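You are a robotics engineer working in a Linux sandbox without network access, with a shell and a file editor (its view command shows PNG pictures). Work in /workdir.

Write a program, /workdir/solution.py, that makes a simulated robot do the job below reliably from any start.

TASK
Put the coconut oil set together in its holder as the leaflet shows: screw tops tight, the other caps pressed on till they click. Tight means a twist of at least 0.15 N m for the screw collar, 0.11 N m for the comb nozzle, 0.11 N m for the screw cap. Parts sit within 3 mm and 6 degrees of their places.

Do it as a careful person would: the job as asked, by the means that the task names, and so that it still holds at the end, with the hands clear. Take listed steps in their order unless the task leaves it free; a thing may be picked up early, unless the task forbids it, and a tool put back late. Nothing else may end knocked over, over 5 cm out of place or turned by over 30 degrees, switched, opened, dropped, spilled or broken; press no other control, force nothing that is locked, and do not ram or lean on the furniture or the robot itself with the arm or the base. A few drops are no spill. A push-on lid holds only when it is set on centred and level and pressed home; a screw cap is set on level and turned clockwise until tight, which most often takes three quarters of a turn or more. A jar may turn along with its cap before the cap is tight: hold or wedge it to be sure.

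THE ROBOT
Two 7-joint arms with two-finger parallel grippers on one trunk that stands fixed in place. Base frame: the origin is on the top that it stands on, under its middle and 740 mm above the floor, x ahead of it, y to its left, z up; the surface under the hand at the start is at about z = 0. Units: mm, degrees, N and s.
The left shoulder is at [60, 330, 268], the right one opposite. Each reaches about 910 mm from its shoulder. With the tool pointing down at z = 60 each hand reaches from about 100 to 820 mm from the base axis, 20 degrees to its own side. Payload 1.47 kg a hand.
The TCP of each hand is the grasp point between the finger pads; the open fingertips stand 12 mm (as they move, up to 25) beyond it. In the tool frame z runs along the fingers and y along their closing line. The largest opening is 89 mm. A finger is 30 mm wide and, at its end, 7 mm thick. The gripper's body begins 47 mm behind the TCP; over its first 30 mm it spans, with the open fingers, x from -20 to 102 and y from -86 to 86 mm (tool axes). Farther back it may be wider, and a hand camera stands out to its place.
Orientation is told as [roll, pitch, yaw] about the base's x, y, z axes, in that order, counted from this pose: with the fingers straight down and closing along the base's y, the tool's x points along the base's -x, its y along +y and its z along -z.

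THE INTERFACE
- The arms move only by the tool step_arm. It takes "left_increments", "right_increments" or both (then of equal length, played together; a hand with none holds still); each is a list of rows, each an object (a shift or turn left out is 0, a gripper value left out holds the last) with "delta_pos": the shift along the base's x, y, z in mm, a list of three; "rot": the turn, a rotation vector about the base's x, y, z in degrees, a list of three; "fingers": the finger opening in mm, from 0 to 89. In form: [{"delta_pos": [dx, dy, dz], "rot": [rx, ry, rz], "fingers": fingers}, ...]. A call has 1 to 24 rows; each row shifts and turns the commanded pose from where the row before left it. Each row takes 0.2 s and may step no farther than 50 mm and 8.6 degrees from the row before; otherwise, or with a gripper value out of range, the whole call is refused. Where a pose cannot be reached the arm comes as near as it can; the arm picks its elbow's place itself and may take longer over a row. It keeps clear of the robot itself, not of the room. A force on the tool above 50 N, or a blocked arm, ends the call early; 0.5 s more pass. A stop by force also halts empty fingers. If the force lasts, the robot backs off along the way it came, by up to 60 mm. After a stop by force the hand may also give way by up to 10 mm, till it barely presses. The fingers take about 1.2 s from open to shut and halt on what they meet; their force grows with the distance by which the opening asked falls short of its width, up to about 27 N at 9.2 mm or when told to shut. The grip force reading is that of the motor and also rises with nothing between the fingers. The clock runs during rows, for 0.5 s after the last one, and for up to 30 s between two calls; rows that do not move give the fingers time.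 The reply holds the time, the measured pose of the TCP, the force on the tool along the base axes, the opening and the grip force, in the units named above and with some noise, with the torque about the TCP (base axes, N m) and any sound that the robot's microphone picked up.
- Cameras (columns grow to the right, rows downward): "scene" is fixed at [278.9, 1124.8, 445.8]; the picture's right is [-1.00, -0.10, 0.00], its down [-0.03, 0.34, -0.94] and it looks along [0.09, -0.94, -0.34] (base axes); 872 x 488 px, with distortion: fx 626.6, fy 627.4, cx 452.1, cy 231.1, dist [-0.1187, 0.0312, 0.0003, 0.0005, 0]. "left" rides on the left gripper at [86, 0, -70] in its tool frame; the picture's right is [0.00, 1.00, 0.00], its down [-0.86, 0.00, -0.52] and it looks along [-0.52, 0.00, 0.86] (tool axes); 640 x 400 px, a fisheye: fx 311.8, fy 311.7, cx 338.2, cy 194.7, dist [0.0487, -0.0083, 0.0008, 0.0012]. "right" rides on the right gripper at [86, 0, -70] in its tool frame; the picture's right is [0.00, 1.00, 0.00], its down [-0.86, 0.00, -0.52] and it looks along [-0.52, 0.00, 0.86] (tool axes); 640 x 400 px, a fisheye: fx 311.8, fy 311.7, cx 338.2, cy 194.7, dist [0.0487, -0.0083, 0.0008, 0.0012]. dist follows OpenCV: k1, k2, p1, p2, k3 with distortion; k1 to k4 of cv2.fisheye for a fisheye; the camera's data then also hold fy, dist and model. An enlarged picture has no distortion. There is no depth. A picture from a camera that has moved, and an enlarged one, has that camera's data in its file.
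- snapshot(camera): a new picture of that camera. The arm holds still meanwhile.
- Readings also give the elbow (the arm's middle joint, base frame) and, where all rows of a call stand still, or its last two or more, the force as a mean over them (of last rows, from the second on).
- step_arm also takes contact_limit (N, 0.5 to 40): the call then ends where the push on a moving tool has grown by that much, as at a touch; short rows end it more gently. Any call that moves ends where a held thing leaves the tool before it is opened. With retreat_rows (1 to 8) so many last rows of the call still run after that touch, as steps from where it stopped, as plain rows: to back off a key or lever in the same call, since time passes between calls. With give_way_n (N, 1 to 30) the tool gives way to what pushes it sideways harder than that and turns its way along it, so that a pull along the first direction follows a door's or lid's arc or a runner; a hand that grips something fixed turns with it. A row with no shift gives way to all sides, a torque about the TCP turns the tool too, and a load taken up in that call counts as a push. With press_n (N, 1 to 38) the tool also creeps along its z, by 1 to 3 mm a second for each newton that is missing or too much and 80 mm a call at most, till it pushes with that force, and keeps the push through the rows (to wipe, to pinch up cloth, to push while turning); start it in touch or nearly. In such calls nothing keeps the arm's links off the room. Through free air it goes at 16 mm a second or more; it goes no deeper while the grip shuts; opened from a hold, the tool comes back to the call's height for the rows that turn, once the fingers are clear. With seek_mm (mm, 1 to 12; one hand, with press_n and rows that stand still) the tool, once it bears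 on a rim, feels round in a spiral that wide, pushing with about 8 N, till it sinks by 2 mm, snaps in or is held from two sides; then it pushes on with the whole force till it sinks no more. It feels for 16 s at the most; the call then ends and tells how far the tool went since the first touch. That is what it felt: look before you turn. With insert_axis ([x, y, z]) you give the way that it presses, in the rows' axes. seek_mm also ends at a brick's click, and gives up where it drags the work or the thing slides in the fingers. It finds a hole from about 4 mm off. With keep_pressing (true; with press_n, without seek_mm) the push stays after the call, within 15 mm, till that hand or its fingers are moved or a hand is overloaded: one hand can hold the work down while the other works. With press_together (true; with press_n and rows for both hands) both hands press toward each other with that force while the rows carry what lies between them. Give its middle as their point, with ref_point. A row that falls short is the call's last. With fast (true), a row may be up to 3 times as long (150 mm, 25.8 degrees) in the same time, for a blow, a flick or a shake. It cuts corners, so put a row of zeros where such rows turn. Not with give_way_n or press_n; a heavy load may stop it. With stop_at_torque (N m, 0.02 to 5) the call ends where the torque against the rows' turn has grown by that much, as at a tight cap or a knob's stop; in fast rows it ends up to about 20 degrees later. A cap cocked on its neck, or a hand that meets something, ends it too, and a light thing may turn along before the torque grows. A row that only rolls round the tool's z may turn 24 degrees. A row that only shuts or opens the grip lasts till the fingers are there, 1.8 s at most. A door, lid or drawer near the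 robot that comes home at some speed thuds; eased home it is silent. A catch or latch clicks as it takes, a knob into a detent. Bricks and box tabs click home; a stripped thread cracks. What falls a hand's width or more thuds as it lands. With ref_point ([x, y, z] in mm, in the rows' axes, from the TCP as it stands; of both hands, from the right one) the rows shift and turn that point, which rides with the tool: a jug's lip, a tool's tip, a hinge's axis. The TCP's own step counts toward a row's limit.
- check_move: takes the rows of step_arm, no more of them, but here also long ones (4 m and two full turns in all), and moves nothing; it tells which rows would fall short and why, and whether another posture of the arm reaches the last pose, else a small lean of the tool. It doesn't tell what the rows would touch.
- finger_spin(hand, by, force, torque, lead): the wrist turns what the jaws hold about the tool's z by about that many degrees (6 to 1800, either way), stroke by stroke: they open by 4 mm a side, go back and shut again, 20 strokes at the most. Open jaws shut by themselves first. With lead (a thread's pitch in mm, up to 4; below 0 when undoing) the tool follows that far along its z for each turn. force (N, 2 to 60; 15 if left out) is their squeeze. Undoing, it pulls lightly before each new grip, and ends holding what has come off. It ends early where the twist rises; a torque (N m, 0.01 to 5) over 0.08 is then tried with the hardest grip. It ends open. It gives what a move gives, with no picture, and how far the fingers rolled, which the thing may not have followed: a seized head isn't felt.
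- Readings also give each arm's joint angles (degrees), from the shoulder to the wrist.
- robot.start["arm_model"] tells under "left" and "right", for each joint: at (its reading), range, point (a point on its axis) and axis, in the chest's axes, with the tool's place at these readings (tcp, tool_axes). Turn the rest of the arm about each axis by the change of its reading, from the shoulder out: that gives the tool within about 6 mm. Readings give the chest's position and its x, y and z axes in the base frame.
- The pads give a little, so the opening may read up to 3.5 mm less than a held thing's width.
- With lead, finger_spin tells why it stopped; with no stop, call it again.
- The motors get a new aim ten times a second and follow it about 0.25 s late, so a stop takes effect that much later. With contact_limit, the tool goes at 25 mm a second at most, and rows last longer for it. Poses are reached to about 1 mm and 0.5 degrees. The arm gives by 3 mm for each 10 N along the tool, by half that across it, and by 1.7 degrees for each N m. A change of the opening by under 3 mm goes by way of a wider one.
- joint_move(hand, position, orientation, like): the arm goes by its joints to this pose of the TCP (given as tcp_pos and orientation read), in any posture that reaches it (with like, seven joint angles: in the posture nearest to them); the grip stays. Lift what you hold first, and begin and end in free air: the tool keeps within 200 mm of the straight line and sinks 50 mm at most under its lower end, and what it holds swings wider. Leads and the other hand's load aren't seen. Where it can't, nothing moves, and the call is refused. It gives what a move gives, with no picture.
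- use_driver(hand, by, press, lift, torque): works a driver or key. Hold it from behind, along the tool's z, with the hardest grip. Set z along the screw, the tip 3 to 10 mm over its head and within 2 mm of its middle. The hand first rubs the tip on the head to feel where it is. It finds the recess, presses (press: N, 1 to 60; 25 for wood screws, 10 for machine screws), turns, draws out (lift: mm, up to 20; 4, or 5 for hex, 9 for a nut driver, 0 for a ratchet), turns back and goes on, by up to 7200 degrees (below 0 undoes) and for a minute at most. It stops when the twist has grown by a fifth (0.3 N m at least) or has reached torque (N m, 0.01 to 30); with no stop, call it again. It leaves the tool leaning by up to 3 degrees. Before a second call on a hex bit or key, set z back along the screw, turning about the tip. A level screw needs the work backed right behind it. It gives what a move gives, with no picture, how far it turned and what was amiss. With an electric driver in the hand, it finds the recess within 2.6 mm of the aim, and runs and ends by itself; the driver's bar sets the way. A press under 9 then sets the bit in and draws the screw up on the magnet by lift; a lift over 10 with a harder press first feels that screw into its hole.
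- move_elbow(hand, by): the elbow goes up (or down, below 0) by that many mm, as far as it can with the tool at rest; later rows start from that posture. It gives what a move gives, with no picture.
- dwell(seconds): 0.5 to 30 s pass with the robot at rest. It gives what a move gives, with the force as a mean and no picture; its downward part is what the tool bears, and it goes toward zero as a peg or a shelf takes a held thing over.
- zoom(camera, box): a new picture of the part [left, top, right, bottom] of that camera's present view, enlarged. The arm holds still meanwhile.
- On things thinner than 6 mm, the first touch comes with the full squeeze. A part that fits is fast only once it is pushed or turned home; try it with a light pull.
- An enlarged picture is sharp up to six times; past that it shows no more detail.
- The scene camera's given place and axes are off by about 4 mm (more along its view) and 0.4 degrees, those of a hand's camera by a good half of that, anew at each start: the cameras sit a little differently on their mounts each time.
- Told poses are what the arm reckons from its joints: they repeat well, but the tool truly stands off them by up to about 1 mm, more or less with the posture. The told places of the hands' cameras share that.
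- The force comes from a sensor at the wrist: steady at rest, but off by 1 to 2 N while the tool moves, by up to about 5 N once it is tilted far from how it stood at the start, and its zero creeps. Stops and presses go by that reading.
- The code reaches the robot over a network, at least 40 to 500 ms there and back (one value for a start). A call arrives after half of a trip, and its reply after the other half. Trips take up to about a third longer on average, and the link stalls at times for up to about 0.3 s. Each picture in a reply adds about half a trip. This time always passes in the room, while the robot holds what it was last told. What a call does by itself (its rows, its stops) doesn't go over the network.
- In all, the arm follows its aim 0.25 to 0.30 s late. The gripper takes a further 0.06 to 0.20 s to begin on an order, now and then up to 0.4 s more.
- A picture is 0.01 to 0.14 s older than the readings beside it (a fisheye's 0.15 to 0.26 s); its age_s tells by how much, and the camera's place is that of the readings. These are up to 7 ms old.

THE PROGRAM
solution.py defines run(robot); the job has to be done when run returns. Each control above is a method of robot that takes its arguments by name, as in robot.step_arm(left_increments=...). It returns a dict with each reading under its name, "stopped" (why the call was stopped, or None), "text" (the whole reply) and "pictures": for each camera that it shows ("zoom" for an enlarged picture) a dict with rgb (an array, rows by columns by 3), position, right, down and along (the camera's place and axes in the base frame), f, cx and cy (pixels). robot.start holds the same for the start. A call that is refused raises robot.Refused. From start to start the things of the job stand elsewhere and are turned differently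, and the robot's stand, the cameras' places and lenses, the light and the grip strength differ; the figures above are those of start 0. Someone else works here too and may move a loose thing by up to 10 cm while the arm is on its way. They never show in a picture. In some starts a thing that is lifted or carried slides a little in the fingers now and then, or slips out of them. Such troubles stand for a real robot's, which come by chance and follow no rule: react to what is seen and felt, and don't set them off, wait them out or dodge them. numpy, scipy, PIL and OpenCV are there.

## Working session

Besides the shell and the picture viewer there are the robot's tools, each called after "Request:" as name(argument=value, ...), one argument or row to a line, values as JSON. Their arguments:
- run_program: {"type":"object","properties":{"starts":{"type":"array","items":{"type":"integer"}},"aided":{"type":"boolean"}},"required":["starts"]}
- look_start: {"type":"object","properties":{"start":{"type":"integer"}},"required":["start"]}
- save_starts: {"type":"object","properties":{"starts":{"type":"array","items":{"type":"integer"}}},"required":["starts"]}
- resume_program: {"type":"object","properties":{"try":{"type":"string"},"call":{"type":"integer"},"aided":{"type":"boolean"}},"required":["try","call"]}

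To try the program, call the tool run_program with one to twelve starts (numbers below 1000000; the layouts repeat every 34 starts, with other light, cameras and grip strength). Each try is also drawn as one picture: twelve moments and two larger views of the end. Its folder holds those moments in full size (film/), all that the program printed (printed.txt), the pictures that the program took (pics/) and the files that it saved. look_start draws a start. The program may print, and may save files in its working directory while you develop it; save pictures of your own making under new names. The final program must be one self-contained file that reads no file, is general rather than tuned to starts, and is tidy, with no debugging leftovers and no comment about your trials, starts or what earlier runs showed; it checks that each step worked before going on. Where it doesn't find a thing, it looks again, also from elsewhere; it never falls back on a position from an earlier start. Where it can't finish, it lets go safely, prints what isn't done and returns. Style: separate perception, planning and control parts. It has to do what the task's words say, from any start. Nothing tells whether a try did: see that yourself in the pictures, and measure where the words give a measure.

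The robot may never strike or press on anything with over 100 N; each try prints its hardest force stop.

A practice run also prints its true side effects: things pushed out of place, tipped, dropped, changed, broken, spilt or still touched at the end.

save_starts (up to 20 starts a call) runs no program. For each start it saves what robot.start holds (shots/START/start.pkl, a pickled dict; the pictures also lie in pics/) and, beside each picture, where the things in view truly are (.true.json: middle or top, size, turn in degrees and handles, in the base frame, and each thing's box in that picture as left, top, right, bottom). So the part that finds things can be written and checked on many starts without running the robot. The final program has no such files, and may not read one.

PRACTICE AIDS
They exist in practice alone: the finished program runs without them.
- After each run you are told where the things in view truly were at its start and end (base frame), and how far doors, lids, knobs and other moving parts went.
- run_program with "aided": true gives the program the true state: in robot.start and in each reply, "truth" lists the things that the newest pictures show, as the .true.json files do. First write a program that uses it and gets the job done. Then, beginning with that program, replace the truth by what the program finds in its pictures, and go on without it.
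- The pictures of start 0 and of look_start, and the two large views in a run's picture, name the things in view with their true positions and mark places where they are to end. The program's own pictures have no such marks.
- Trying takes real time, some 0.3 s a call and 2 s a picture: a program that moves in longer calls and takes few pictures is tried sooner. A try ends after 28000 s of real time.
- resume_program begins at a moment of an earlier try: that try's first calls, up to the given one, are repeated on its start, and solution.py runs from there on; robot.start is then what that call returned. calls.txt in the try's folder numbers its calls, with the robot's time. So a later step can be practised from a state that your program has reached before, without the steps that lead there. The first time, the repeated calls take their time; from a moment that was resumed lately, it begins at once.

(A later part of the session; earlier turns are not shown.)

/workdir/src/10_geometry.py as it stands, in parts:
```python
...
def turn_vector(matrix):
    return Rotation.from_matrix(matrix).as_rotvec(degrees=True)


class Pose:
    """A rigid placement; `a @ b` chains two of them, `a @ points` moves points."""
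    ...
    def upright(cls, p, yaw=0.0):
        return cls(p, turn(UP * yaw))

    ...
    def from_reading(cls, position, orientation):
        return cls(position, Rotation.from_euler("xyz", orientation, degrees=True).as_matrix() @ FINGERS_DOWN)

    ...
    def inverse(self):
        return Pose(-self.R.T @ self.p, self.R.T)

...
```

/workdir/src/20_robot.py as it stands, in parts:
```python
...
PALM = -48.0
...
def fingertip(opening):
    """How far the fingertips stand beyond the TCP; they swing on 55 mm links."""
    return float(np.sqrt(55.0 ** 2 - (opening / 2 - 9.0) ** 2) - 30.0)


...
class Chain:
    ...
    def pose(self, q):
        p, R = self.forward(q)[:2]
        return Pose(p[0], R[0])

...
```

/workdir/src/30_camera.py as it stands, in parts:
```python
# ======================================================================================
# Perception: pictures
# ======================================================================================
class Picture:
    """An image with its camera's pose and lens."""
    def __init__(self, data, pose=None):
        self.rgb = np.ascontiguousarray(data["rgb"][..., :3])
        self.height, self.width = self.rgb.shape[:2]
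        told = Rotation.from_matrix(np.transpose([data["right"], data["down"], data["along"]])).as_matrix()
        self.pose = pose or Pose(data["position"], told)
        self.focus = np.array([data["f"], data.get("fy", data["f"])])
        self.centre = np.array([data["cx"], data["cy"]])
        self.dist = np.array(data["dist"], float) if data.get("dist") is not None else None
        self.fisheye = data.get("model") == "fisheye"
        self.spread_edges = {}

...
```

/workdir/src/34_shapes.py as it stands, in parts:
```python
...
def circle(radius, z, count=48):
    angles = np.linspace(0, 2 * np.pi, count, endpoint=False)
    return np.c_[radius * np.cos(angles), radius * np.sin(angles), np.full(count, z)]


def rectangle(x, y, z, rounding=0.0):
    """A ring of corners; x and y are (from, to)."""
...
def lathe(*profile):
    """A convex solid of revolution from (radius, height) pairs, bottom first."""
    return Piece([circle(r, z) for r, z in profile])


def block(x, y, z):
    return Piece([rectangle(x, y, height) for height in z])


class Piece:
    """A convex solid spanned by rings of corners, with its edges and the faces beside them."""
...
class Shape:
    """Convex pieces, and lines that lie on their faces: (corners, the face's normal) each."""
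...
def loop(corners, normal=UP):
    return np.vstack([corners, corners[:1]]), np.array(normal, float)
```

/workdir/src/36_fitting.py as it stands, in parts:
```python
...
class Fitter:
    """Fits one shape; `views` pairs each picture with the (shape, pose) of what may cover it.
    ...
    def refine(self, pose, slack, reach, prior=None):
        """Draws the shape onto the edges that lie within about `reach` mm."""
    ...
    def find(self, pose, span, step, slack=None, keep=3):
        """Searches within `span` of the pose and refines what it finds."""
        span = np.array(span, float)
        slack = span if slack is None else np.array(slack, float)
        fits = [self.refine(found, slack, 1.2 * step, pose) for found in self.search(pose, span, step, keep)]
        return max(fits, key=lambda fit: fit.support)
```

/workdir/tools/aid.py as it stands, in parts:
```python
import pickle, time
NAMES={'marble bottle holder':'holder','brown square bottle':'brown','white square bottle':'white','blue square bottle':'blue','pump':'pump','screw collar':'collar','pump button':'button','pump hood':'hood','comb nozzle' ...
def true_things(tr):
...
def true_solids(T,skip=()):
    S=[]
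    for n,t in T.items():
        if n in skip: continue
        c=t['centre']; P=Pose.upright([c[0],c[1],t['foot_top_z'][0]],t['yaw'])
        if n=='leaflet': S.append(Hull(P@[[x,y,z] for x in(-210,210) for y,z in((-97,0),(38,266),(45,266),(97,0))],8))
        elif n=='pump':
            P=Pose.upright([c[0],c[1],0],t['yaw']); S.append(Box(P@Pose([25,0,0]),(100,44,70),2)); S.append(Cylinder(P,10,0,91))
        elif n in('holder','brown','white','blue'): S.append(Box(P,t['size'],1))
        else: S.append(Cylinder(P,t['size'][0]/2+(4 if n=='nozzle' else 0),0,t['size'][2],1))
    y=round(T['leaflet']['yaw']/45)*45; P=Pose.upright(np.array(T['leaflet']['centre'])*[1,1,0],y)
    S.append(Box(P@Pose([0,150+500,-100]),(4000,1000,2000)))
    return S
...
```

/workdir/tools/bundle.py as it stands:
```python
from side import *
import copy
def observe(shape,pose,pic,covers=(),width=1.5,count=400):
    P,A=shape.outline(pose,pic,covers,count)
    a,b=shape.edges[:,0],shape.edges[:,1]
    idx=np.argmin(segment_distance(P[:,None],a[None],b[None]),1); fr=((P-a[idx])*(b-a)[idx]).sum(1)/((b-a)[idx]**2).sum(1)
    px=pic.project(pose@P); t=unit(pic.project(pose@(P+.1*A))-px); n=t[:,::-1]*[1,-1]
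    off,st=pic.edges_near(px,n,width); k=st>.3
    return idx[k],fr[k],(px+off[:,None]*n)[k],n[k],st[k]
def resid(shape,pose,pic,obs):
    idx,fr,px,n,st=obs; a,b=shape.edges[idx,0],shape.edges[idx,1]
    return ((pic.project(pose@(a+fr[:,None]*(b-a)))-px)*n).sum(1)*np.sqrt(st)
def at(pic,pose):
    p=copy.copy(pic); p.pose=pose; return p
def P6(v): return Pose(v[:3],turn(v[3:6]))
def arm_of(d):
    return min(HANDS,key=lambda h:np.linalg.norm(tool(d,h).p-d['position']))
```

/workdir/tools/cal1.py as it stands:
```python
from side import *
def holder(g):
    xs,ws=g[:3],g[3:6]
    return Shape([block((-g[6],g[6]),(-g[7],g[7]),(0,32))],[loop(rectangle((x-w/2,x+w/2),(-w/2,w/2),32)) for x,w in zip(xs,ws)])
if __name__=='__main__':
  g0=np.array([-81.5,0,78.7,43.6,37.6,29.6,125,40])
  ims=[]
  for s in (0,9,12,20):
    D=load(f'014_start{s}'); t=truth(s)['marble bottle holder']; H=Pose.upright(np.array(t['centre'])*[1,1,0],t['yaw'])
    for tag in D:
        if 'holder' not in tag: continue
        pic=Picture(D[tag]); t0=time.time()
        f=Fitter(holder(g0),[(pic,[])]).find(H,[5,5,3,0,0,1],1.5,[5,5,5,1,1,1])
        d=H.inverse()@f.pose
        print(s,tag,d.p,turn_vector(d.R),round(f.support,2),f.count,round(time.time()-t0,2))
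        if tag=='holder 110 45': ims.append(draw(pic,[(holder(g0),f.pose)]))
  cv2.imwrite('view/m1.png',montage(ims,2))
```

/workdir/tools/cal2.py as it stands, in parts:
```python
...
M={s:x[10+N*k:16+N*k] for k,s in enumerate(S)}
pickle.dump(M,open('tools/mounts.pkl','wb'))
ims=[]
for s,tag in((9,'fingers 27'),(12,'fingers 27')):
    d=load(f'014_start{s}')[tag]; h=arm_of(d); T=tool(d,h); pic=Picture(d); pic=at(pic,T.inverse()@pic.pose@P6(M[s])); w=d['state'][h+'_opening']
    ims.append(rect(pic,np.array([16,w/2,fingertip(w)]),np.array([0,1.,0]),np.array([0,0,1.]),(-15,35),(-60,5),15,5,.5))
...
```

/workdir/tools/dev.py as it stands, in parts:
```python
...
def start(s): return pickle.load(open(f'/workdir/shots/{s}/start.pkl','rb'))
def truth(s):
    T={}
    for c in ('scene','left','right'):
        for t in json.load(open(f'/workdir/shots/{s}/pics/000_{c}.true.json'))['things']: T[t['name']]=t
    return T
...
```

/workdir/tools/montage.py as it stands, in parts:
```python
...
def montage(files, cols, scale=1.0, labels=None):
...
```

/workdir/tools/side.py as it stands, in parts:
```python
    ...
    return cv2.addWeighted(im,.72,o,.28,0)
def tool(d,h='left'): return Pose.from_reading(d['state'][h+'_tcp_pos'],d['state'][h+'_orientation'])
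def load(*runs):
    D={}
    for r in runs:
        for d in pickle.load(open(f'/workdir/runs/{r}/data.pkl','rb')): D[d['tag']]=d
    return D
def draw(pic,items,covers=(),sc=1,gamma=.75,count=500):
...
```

View /workdir/view/m1.png

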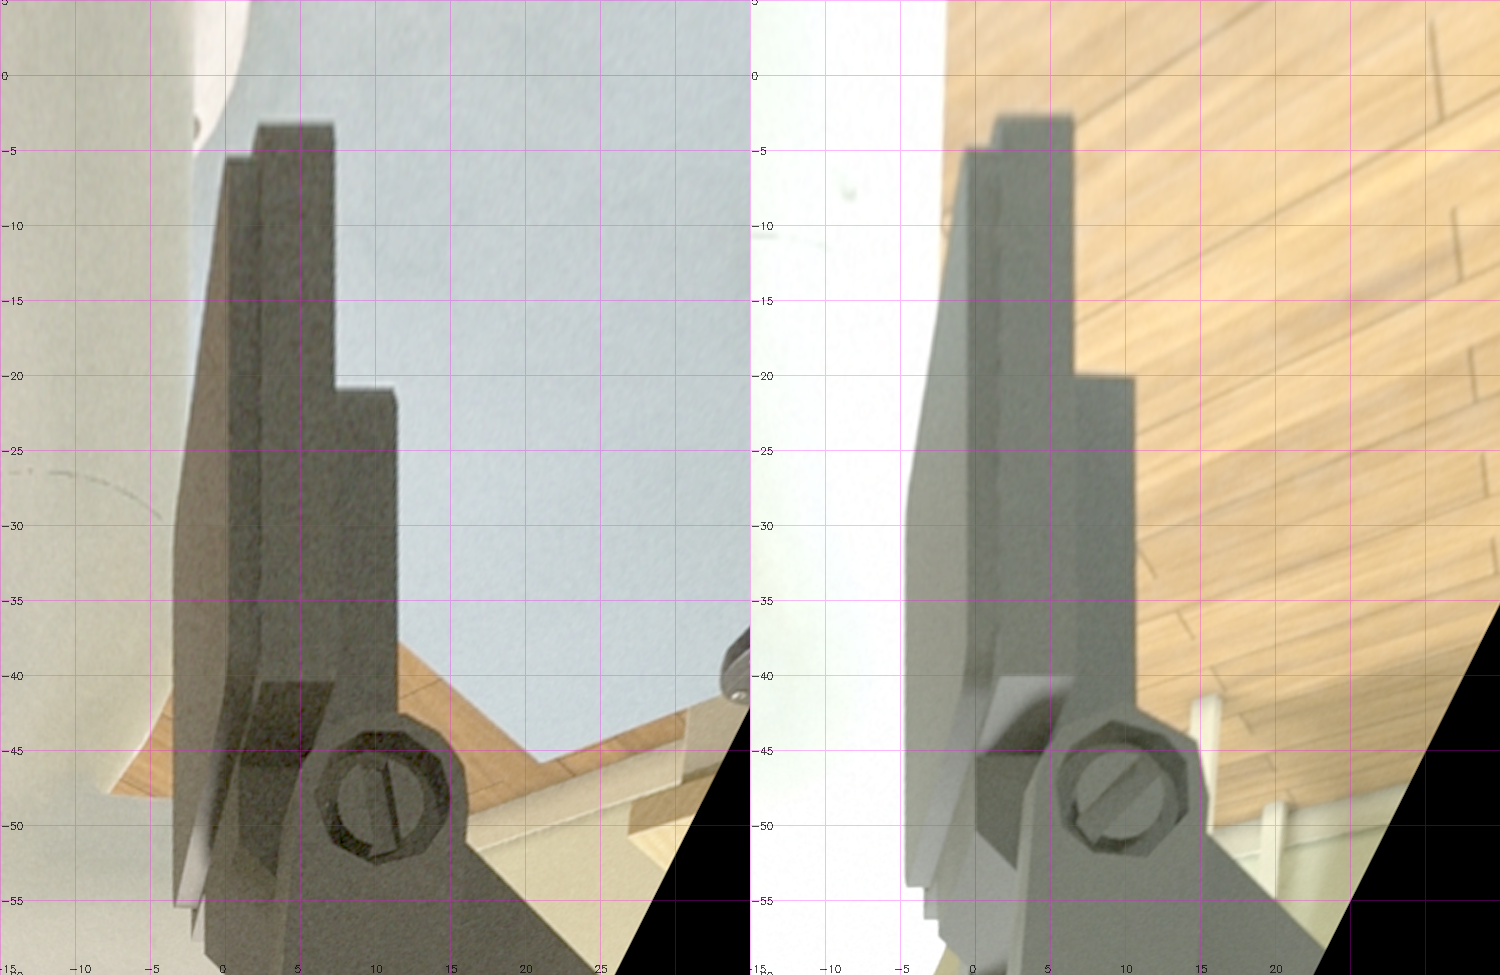

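```bash
cd /workdir && python3 - <<'E'
import re
s=open('src/30_camera.py').read()
s=s.replace('''        self.centre = np.array([data["cx"], data["cy"]])
        self.dist = np.array(data["dist"], float) if data.get("dist") is not None else None
''','''        self.dist = np.array(data["dist"], float) if data.get("dist") is not None else None
        self.centre = np.array([data["cx"], data["cy"]]) - (0.0 if self.dist is None else 0.5)
''')
open('src/30_camera.py','w').write(s)
E
cat > tools/cal3.py <<'E'
from bundle import *
from cal1 import holder
def fingers(g,w):
    px,pz,py,bx,bz,by,sx,sz,sy,L,y0,c=g; tip=np.sqrt(L**2-(w/2-y0)**2)-L+25; h=w/2; P=[]
    for s in(1,-1):
        Y=lambda a,b:sorted((s*(h+a),s*(h+b)))
        P+=[Piece([rectangle((-px,px),Y(py,2.2),tip-38),rectangle((-px,px),Y(py,2.2),tip+pz-c),rectangle((-px+c,px-c),Y(py,2.2),tip+pz)],False),
            Piece([rectangle((-bx,bx),Y(2.1,by),tip-38),rectangle((-bx,bx),Y(2.1,by),tip+bz-c),rectangle((-bx+c,bx-c),Y(2.1,by),tip+bz)],False),
            Piece([rectangle((-sx,sx),Y(6,sy),tip+z) for z in(-38,sz)],False)]
    return Shape(P),Shape([block((-20,20),(-90,90),(tip-70,tip-37))])
S=(0,9,12,20); M=pickle.load(open('tools/mounts.pkl','rb'))
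gf=np.array([14.5,-1.5,0,15.5,-1.,7,10,-12,12,55,9,1.5]); gh=np.array([-82.25,0,78.2,43.55,37.55,29.55,125,40]); V=[];W=[];N=12
x=list(gf)
for k,s in enumerate(S):
    D=load(f'014_start{s}'); t=truth(s)['marble bottle holder']; H=Pose.upright(np.array(t['centre'])*[1,1,0],t['yaw'])
    for tag,d in D.items():
        pic=Picture(d); h=arm_of(d)
        if 'holder' in tag:
            f=Fitter(holder(gh),[(pic,[])]).find(H,[5,5,3,0,0,1],1.5,[5,5,5,1,1,1]); V.append([k,pic,H,observe(holder(gh),f.pose,pic,width=2),tag])
        else: W.append([k,at(pic,tool(d,h).inverse()@pic.pose),d['state'][h+'_opening'],None,tag])
    x+=list(M[s])+[0]*6
x=np.array(x,float); G=len(gf); sh=holder(gh)
def pv(x,k): return x[G+N*k:G+N+N*k]
def F(x):
    r=[resid(sh,H@P6(pv(x,k)[6:]),at(pic,pic.pose@P6(pv(x,k))),o) for k,pic,H,o,_ in V]
    r+=[resid(fingers(x[:G],w)[0],Pose(),at(pic,pic.pose@P6(pv(x,k))),o) for k,pic,w,o,_ in W]
    r=np.concatenate(r); v=x[G:].reshape(-1,N); s=SC
    return np.r_[np.sign(r)*s*np.sqrt(np.log1p((r/s)**2)),v[:,3:6].ravel()/.2*.3,v[:,8]*2,(x[:G]-gf)*.2]
for width,SC in((7,3),(4,1.5),(2,.7),(1.5,.5)):
    for v in W:
        f,c=fingers(x[:G],v[2]); v[3]=observe(f,Pose(),at(v[1],v[1].pose@P6(pv(x,v[0]))),[(c,Pose())],width*v[1].focus[0]/500)
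    x=least_squares(F,x,max_nfev=8).x; print(x[:G])
print(x[G:].reshape(-1,N)); ims=[]
for k,pic,w,o,tag in W:
    f,c=fingers(x[:G],w); p=at(pic,pic.pose@P6(pv(x,k))); r=resid(f,Pose(),p,o)
    ft=Fitter(f,[(p,[(c,Pose())])]).refine(Pose(),[3,3,3,.3,.3,.3],.5)
    print(k,tag,len(r),round(1.48*np.median(np.abs(r)),2),ft.pose@[0,0,30],turn_vector(ft.pose.R),round(ft.support,2))
    if k==1 and w>20 and abs(w-41)>3 or k==0 and abs(w-41)<3: ims.append(draw(p,[(f,Pose())],[(c,Pose())],2.2,count=300)[200:900,:900] if w<80 else draw(p,[(f,Pose())],[(c,Pose())],4,count=300)[600:1300,300:1200])
cv2.imwrite('view/m1.png',montage(ims,2))
pickle.dump({s:pv(x,k)[:6] for k,s in enumerate(S)},open('tools/mounts2.pkl','wb'))
E
time python3 tools/cal3.py
```

```text
[ 15.04  -2.     0.13  16.8   -2.16   6.8    8.09 -12.31  13.89  56.12   8.52   1.99]
[ 15.46  -2.09   0.12  16.65  -1.46   6.83   8.23 -12.49  13.89  56.13   8.49   2.48]
[ 15.64  -1.98   0.13  16.43  -0.82   6.9    8.3  -12.44  13.88  55.92   8.49   2.72]
[ 15.72  -1.98   0.13  16.41  -0.73   6.9    8.33 -12.44  13.87  55.93   8.49   2.75]
[[ 2.69  0.27 -4.08  0.1  -0.43  0.   -0.62  0.04 -0.24 -0.13  0.02 -0.63]
 [-0.03  1.05  0.47 -0.1   0.25 -0.    0.83  0.93  0.07  0.15 -0.02 -0.11]
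 [-0.35 -1.89  1.58  0.16 -0.11 -0.11  0.61 -0.46  0.27  0.02  0.1   0.17]
 [-0.26 -0.99 -0.4   0.12  0.35 -0.25  0.01  0.33 -0.11  0.    0.02 -0.32]]
0 fingers 89 87 0.5 [-0.09 -0.19 30.3 ] [ 0.05 -0.02 -0.04] 0.65
0 fingers 55 109 0.54 [-0.02 -0.09 30.03] [ 0.12 -0.01  0.03] 0.71
0 fingers 41 108 0.51 [ 0.09 -0.11 29.88] [ 0.13 -0.01  0.04] 0.72
0 fingers 27 112 0.37 [-0.13 -0.1  30.14] [ 0.12 -0.    0.04] 0.7
0 fingers 14 117 0.52 [-0.37 -0.1  30.53] [0.1  0.   0.03] 0.73
1 fingers 89 92 0.51 [-0.03 -0.07 30.17] [-0.03 -0.02  0.  ] 0.67
1 fingers 55 113 0.5 [-0.21  0.05 30.3 ] [-0.01 -0.01  0.01] 0.71
1 fingers 41 106 0.31 [-0.2   0.05 30.24] [-0.02 -0.01 -0.01] 0.7
1 fingers 27 79 0.41 [ 0.18  0.04 29.71] [-0.05 -0.01 -0.03] 0.81
1 fingers 14 106 0.41 [-0.18  0.05 30.11] [-0.07 -0.   -0.08] 0.66
2 fingers 89 93 0.34 [-0.   -0.05 29.93] [ 0.06 -0.01 -0.03] 0.7
2 fingers 55 120 0.37 [-0.03 -0.01 30.06] [ 0.08 -0.01  0.01] 0.76
2 fingers 41 117 0.29 [-0.03  0.   29.98] [ 0.08 -0.01  0.04] 0.73
2 fingers 27 119 0.49 [ 0.11 -0.05 29.79] [ 0.05 -0.01  0.03] 0.72
2 fingers 14 117 0.5 [ 0.05 -0.06 30.03] [ 0.04 -0.01  0.03] 0.64
3 fingers 89 86 0.44 [ 0.12 -0.02 29.71] [-0.01 -0.   -0.  ] 0.7
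3 fingers 55 120 0.81 [ 0.43  0.01 29.65] [-0.01 -0.01 -0.01] 0.73
3 fingers 41 118 0.47 [ 0.22  0.04 29.85] [-0.04 -0.01 -0.01] 0.72
3 fingers 27 115 0.77 [ 0.41  0.05 29.49] [-0.06 -0.   -0.03] 0.67
3 fingers 14 118 0.37 [-0.09  0.06 30.18] [-0.1  -0.   -0.07] 0.64
real	2m26.662s
user	2m26.065s
sys	0m1.659s
```

View /workdir/view/m1.png

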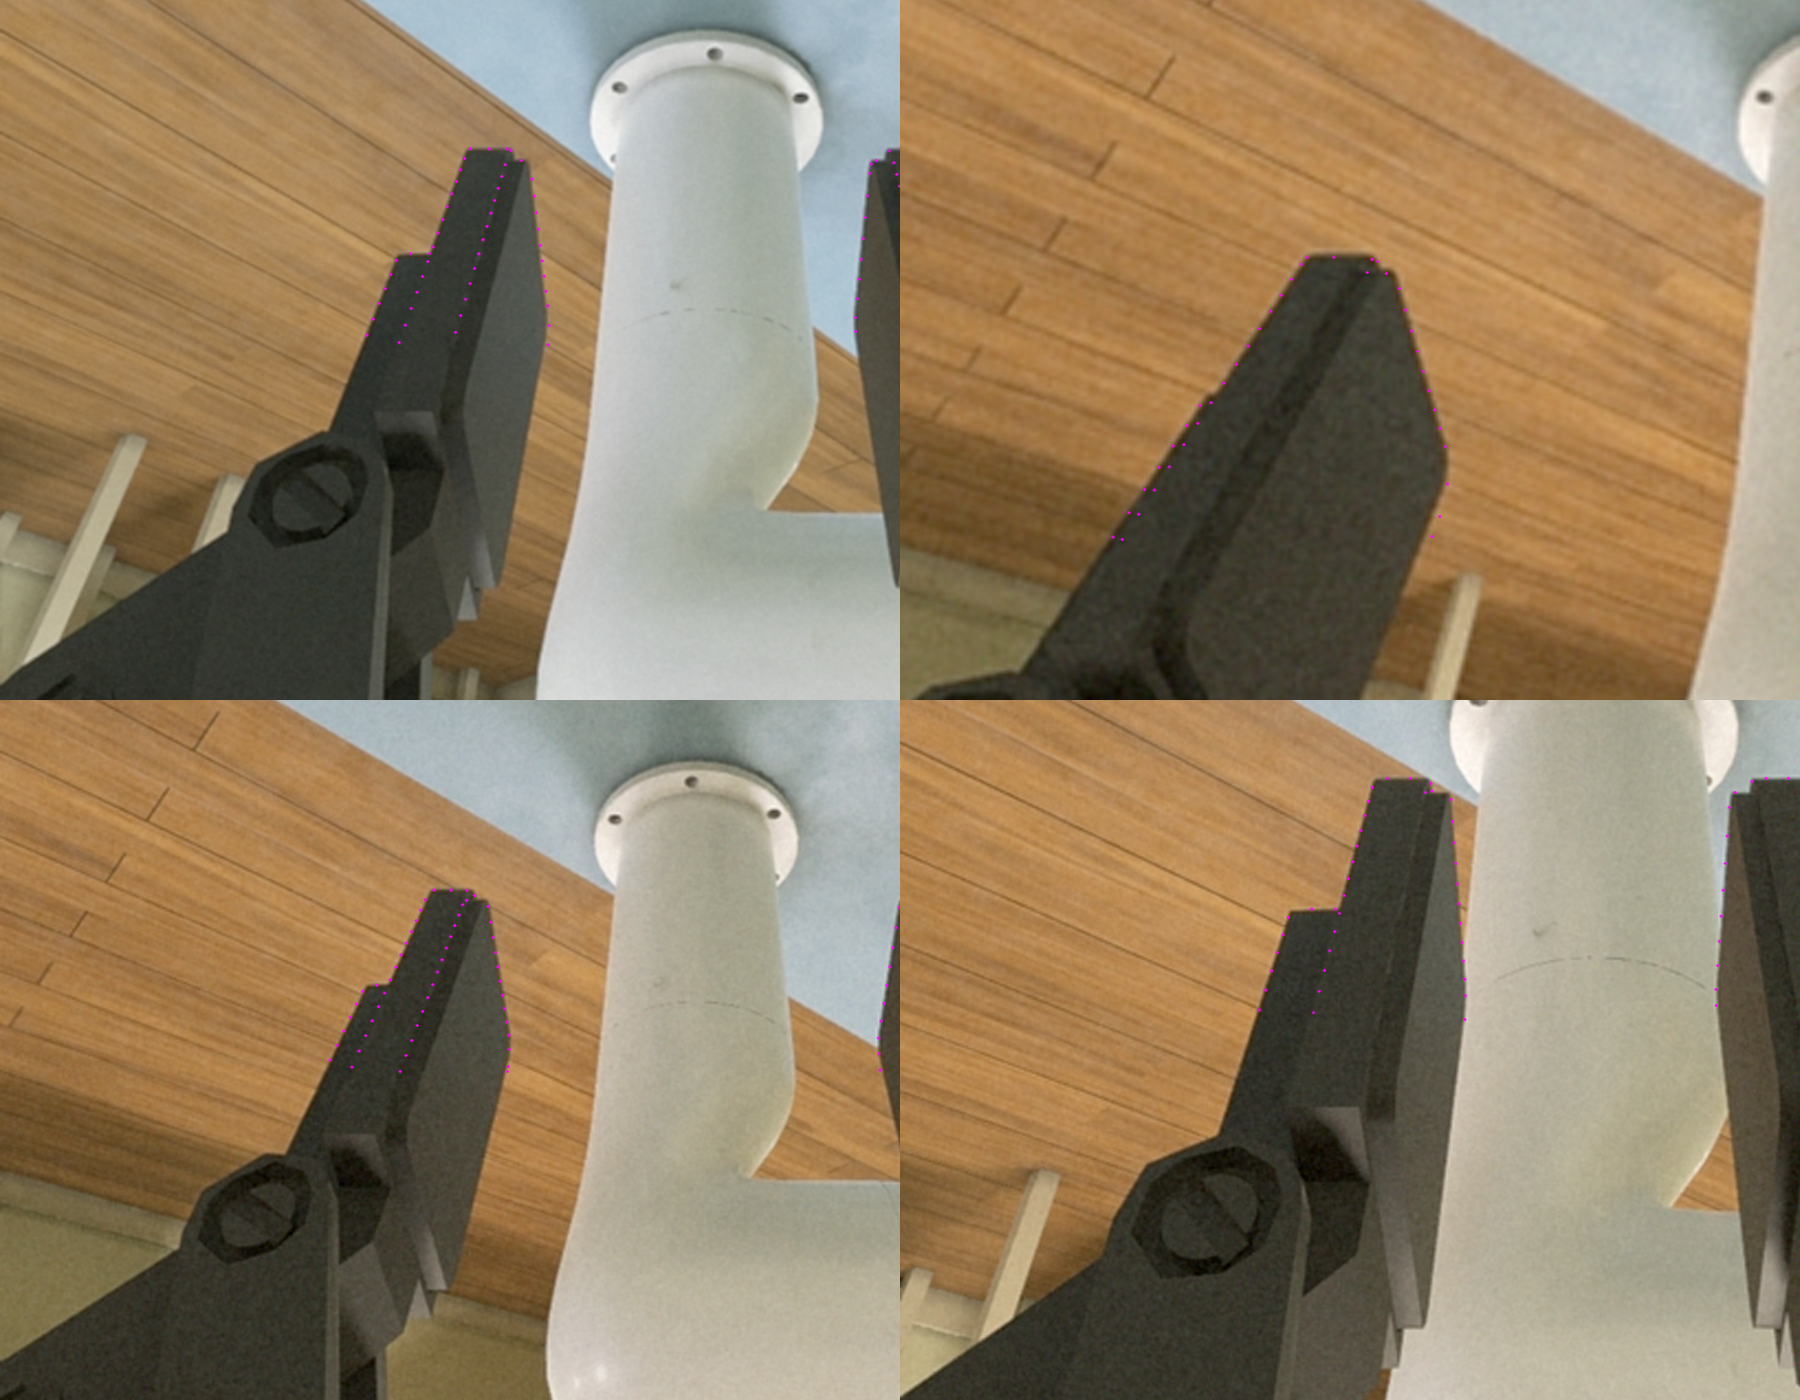

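```bash
cd /workdir && cat > src/35_things.py <<'E'


@functools.lru_cache(maxsize=64)
def finger_shape(opening):
    """The fingers' ends as the hand camera sees them, in the tool frame."""
    tip, half, pieces = np.sqrt(55.9 ** 2 - (opening / 2 - 8.5) ** 2) - 30.9, opening / 2, []
    for side in (-1, 1):
        for width, end, layer, chamfer in ((15.7, -2.0, (0.13, 2.2), 2.75), (16.4, -0.73, (2.1, 6.9), 2.75),
                                           (8.3, -12.44, (6.0, 13.87), 0.01)):
            y = sorted(side * (half + v) for v in layer)
            pieces.append(Piece([rectangle((-x, x), y, tip + z) for x, z in
                                 ((width, -38), (width, end - chamfer), (width - chamfer, end))], creases=False))
    return Shape(pieces)


@functools.lru_cache(maxsize=64)
def knuckle_shape(opening):
    """What else of the gripper hides things from the hand camera, in the tool frame."""
    tip, half = fingertip(opening), opening / 2
    pieces = [block((-21, 21), (-52, 52), (-130, PALM + 1))]
    for side in (-1, 1):
        spans = ((-75, (8, 90)), (tip - 58, (max(half - 16, 4), half + 36)), (tip - 37, (half, half + 20)))
        pieces.append(Piece([rectangle((-17, 18), sorted(side * v for v in y), z) for z, y in spans[::2]]))
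    return Shape(pieces)


def bottle_shape(width, shoulder, neck, bore):
    half, top = width / 2, shoulder + 14
    body = Piece([rectangle((inset - half, half - inset), (inset - half, half - inset), z, 3 - inset) for inset, z in
                  ((1.0, 0), (0.3, 0.3), (0, 1), (0, shoulder - 1.5), (0.45, shoulder - 0.45), (1.5, shoulder))])
    return Shape([body, lathe((neck, shoulder - 1), (neck, top))], [loop(circle(bore, top))])


def rounded(radius, height, rounding):
    """The profile of a cylinder whose top edge is rounded."""
    return [(radius, 0)] + [(radius - rounding * (1 - np.cos(a)), height - rounding * (1 - np.sin(a)))
                            for a in np.linspace(0, np.pi / 2, 5)]


POCKETS = {"brown": (-82.25, 43.55), "white": (0.0, 37.55), "blue": (78.2, 29.55)}
SHAPES = {
    "holder": Shape([block((-125, 125), (-40, 40), (0, 32))],
                    [loop(rectangle((x - w / 2, x + w / 2), (-w / 2, w / 2), 32)) for x, w in POCKETS.values()]),
    "brown": bottle_shape(42, 74, 9.1, 7.0),
    "white": bottle_shape(36, 84, 9.1, 7.0),
    "blue": bottle_shape(28, 58, 7.2, 5.1),
    "pump": Shape([lathe((1.5, 0), (1.5, 33)), lathe((1.5, 32), (4.4, 38), (4.4, 58)), lathe((9.5, 58), (9.5, 59.7)),
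                   lathe((6.2, 59), (6.2, 71.8)), lathe((2, 71), (2, 83))]),
    "roller": Shape([lathe((4.8, 0), (4.8, 6.5)), lathe((7.5, 6), (7.5, 14), (5.2, 16.7)),
                     lathe((5, 15), (4.3, 16.6), (2.5, 18.3), (0.5, 19))]),
    "collar": Shape([lathe((13.5, 0), (13.5, 12.5), (13, 14.8)), lathe((10.5, 14), (10.5, 20), (9.6, 21))], [loop(circle(6.9, 21))]),
    "nozzle": Shape([lathe((13.5, 0), (13.5, 14), (5.5, 20.2)), lathe((5.5, 20), (4.5, 62.5)), lathe((2.8, 62), (2.8, 71.7), (2, 72.5))]),
    "cap": Shape([lathe(*rounded(11.7, 29, 1.5))]),
    "tip": Shape([lathe(*rounded(6.5, 16, 1.5))]),
    "button": Shape([lathe(*rounded(8, 16, 1.5))]),
    "hood": Shape([lathe(*rounded(13, 34, 1.5))]),
}
E
cat > tools/chk1.py <<'E'
from bundle import *
import json
from PIL import Image
def startpic(run,c):
    d=json.load(open(f'runs/{run}/pics/000_{c}.json')); d['rgb']=np.array(Image.open(f'runs/{run}/pics/000_{c}.png')); return d
NAMES={'marble bottle holder':'holder','brown square bottle':'brown','white square bottle':'white','blue square bottle':'blue','pump':'pump','screw collar':'collar','pump button':'button','pump hood':'hood','comb nozzle':'nozzle','tip cap':'tip','roller ball insert':'roller','screw cap':'cap','leaflet':'leaflet'}
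def calib(s,h):
    st=start(s); T=Pose.from_reading(st[h+'_tcp_pos'],st[h+'_orientation']); pic=Picture(st['pictures'][h]); pic=at(pic,T.inverse()@pic.pose); w=st[h+'_opening']
    f=Fitter(finger_shape(w),[(pic,[(knuckle_shape(w),Pose())])]).find(Pose(),[5,5,5,0,0,0],1,[3,3,3,.25,.25,.25])
    return f
def things(s): return {NAMES[k]:v for k,v in truth(s).items()}
def tpose(t): return Pose.upright([*t['centre'][:2],t['foot_top_z'][0]],t['yaw'])
if __name__=='__main__':
    M=pickle.load(open('tools/mounts2.pkl','rb'))
    for s,h in((0,'left'),(9,'left'),(12,'right'),(20,'right')):
        f=calib(s,h); st=start(s); T=Pose.from_reading(st[h+'_tcp_pos'],st[h+'_orientation']); m=T.inverse()@Picture(st['pictures'][h]).pose
        e=f.pose.inverse()@m@(m@P6(M[s])).inverse(); print(s,round(f.support,2),f.count,e@[0,0,30],e@[0,0,100],turn_vector(e.R))
    ims=[];labs=[]
    for run,s in(('010_start1',1),('012_start9',9),('013_start3',3)):
        D=load(run); E=calib(s,'left').pose.inverse(); TT=things(s)
        for tag,d in D.items():
            n,k=(tag.split()+[''])[:2]
            if k not in('hover','inhand'): continue
            T=tool(d); pic=Picture(d); pic=at(pic,T@E@T.inverse()@pic.pose); w=d['state']['left_opening']; cov=[(finger_shape(w),T),(knuckle_shape(w),T)]
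            P=tpose(TT[n]) if n in TT else Pose([T.p[0],T.p[1],0])
            if k=='inhand': P=Pose([T.p[0],T.p[1],P.p[2]+130],P.R)
            t0=time.time()
            f=Fitter(SHAPES[n],[(pic,cov)],T.R).find(P,[4,4 if k=='hover' else 1,0 if k=='hover' else 2,0,0,0],.7,[4,4,2,0,0,2*(n in POCKETS)])
            print(tag,(f.pose.p-P.p)@T.R,round(f.support,2),f.count,round(time.time()-t0,2)); ims.append(draw(pic,[(SHAPES[n],f.pose)],cov,count=200)); labs.append(tag)
    cv2.imwrite('view/m1.png',montage(ims[:12],4,.75,labs[:12])); cv2.imwrite('view/m2.png',montage(ims[12:],4,.75,labs[12:]))
E
python3 tools/chk1.py
```

```text
0 0.59 127 [-0.95 -0.65 29.87] [-1.06 -0.28 99.87] [-0.31 -0.09 -0.24]
9 0.63 110 [-0.87  0.6  30.3 ] [ -0.7    0.37 100.3 ] [0.19 0.13 0.16]
12 0.61 99 [ 0.14 -0.58 29.93] [-0.04 -0.41 99.93] [-0.14 -0.15  0.01]
20 0.63 104 [ 0.13 -0.09 29.99] [ 0.01 -0.25 99.99] [ 0.13 -0.1   0.4 ]
collar hover [-0.83  0.48  0.16] 0.8 258 0.25
collar inhand [-0.77  0.82  0.92] 0.76 228 0.2
button hover [-1.08  0.86  0.74] 0.92 300 0.21
button inhand [-1.01  1.08  0.86] 0.73 224 0.26
tip hover [-2.02  0.21  2.39] 0.94 300 0.25
tip inhand [-2.14  1.11  0.59] 0.91 215 0.25
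cap hover [-1.97  1.03  1.81] 0.71 300 0.24
cap inhand [-0.65  0.86 -1.27] 0.79 231 0.23
nozzle hover [-5.52  0.47  0.95] 0.67 240 0.22
nozzle inhand [-5.39  0.57  1.03] 0.69 199 0.18
blue hover [ 0.31  0.71 -1.53] 0.6 266 0.22
blue inhand [-0.62  0.96 -0.41] 0.44 224 0.21
white hover [-2.41  0.55  0.76] 0.44 269 0.21
pump hover [-0.21  1.61 -0.3 ] 0.43 196 0.2
pump inhand [-2.14  0.97  0.77] 0.45 150 0.2
roller hover [-1.95  0.83  1.4 ] 0.78 190 0.2
roller inhand [-3.42  0.65  1.08] 0.52 182 0.21
white hover [-2.06  0.33  0.81] 0.42 270 0.21
white inhand [-1.81  0.9  -0.37] 0.37 223 0.25
brown hover [-1.64  0.56  0.93] 0.36 281 0.2
brown inhand [-2.8   0.66 -0.  ] 0.4 246 0.23
hood hover [ 1.69 -0.66 -3.31] 0.88 300 0.15
hood inhand [ 1.49  0.11 -1.94] 0.82 252 0.12
nozzle hover [-4.03 -0.33  0.33] 0.65 239 0.1
```

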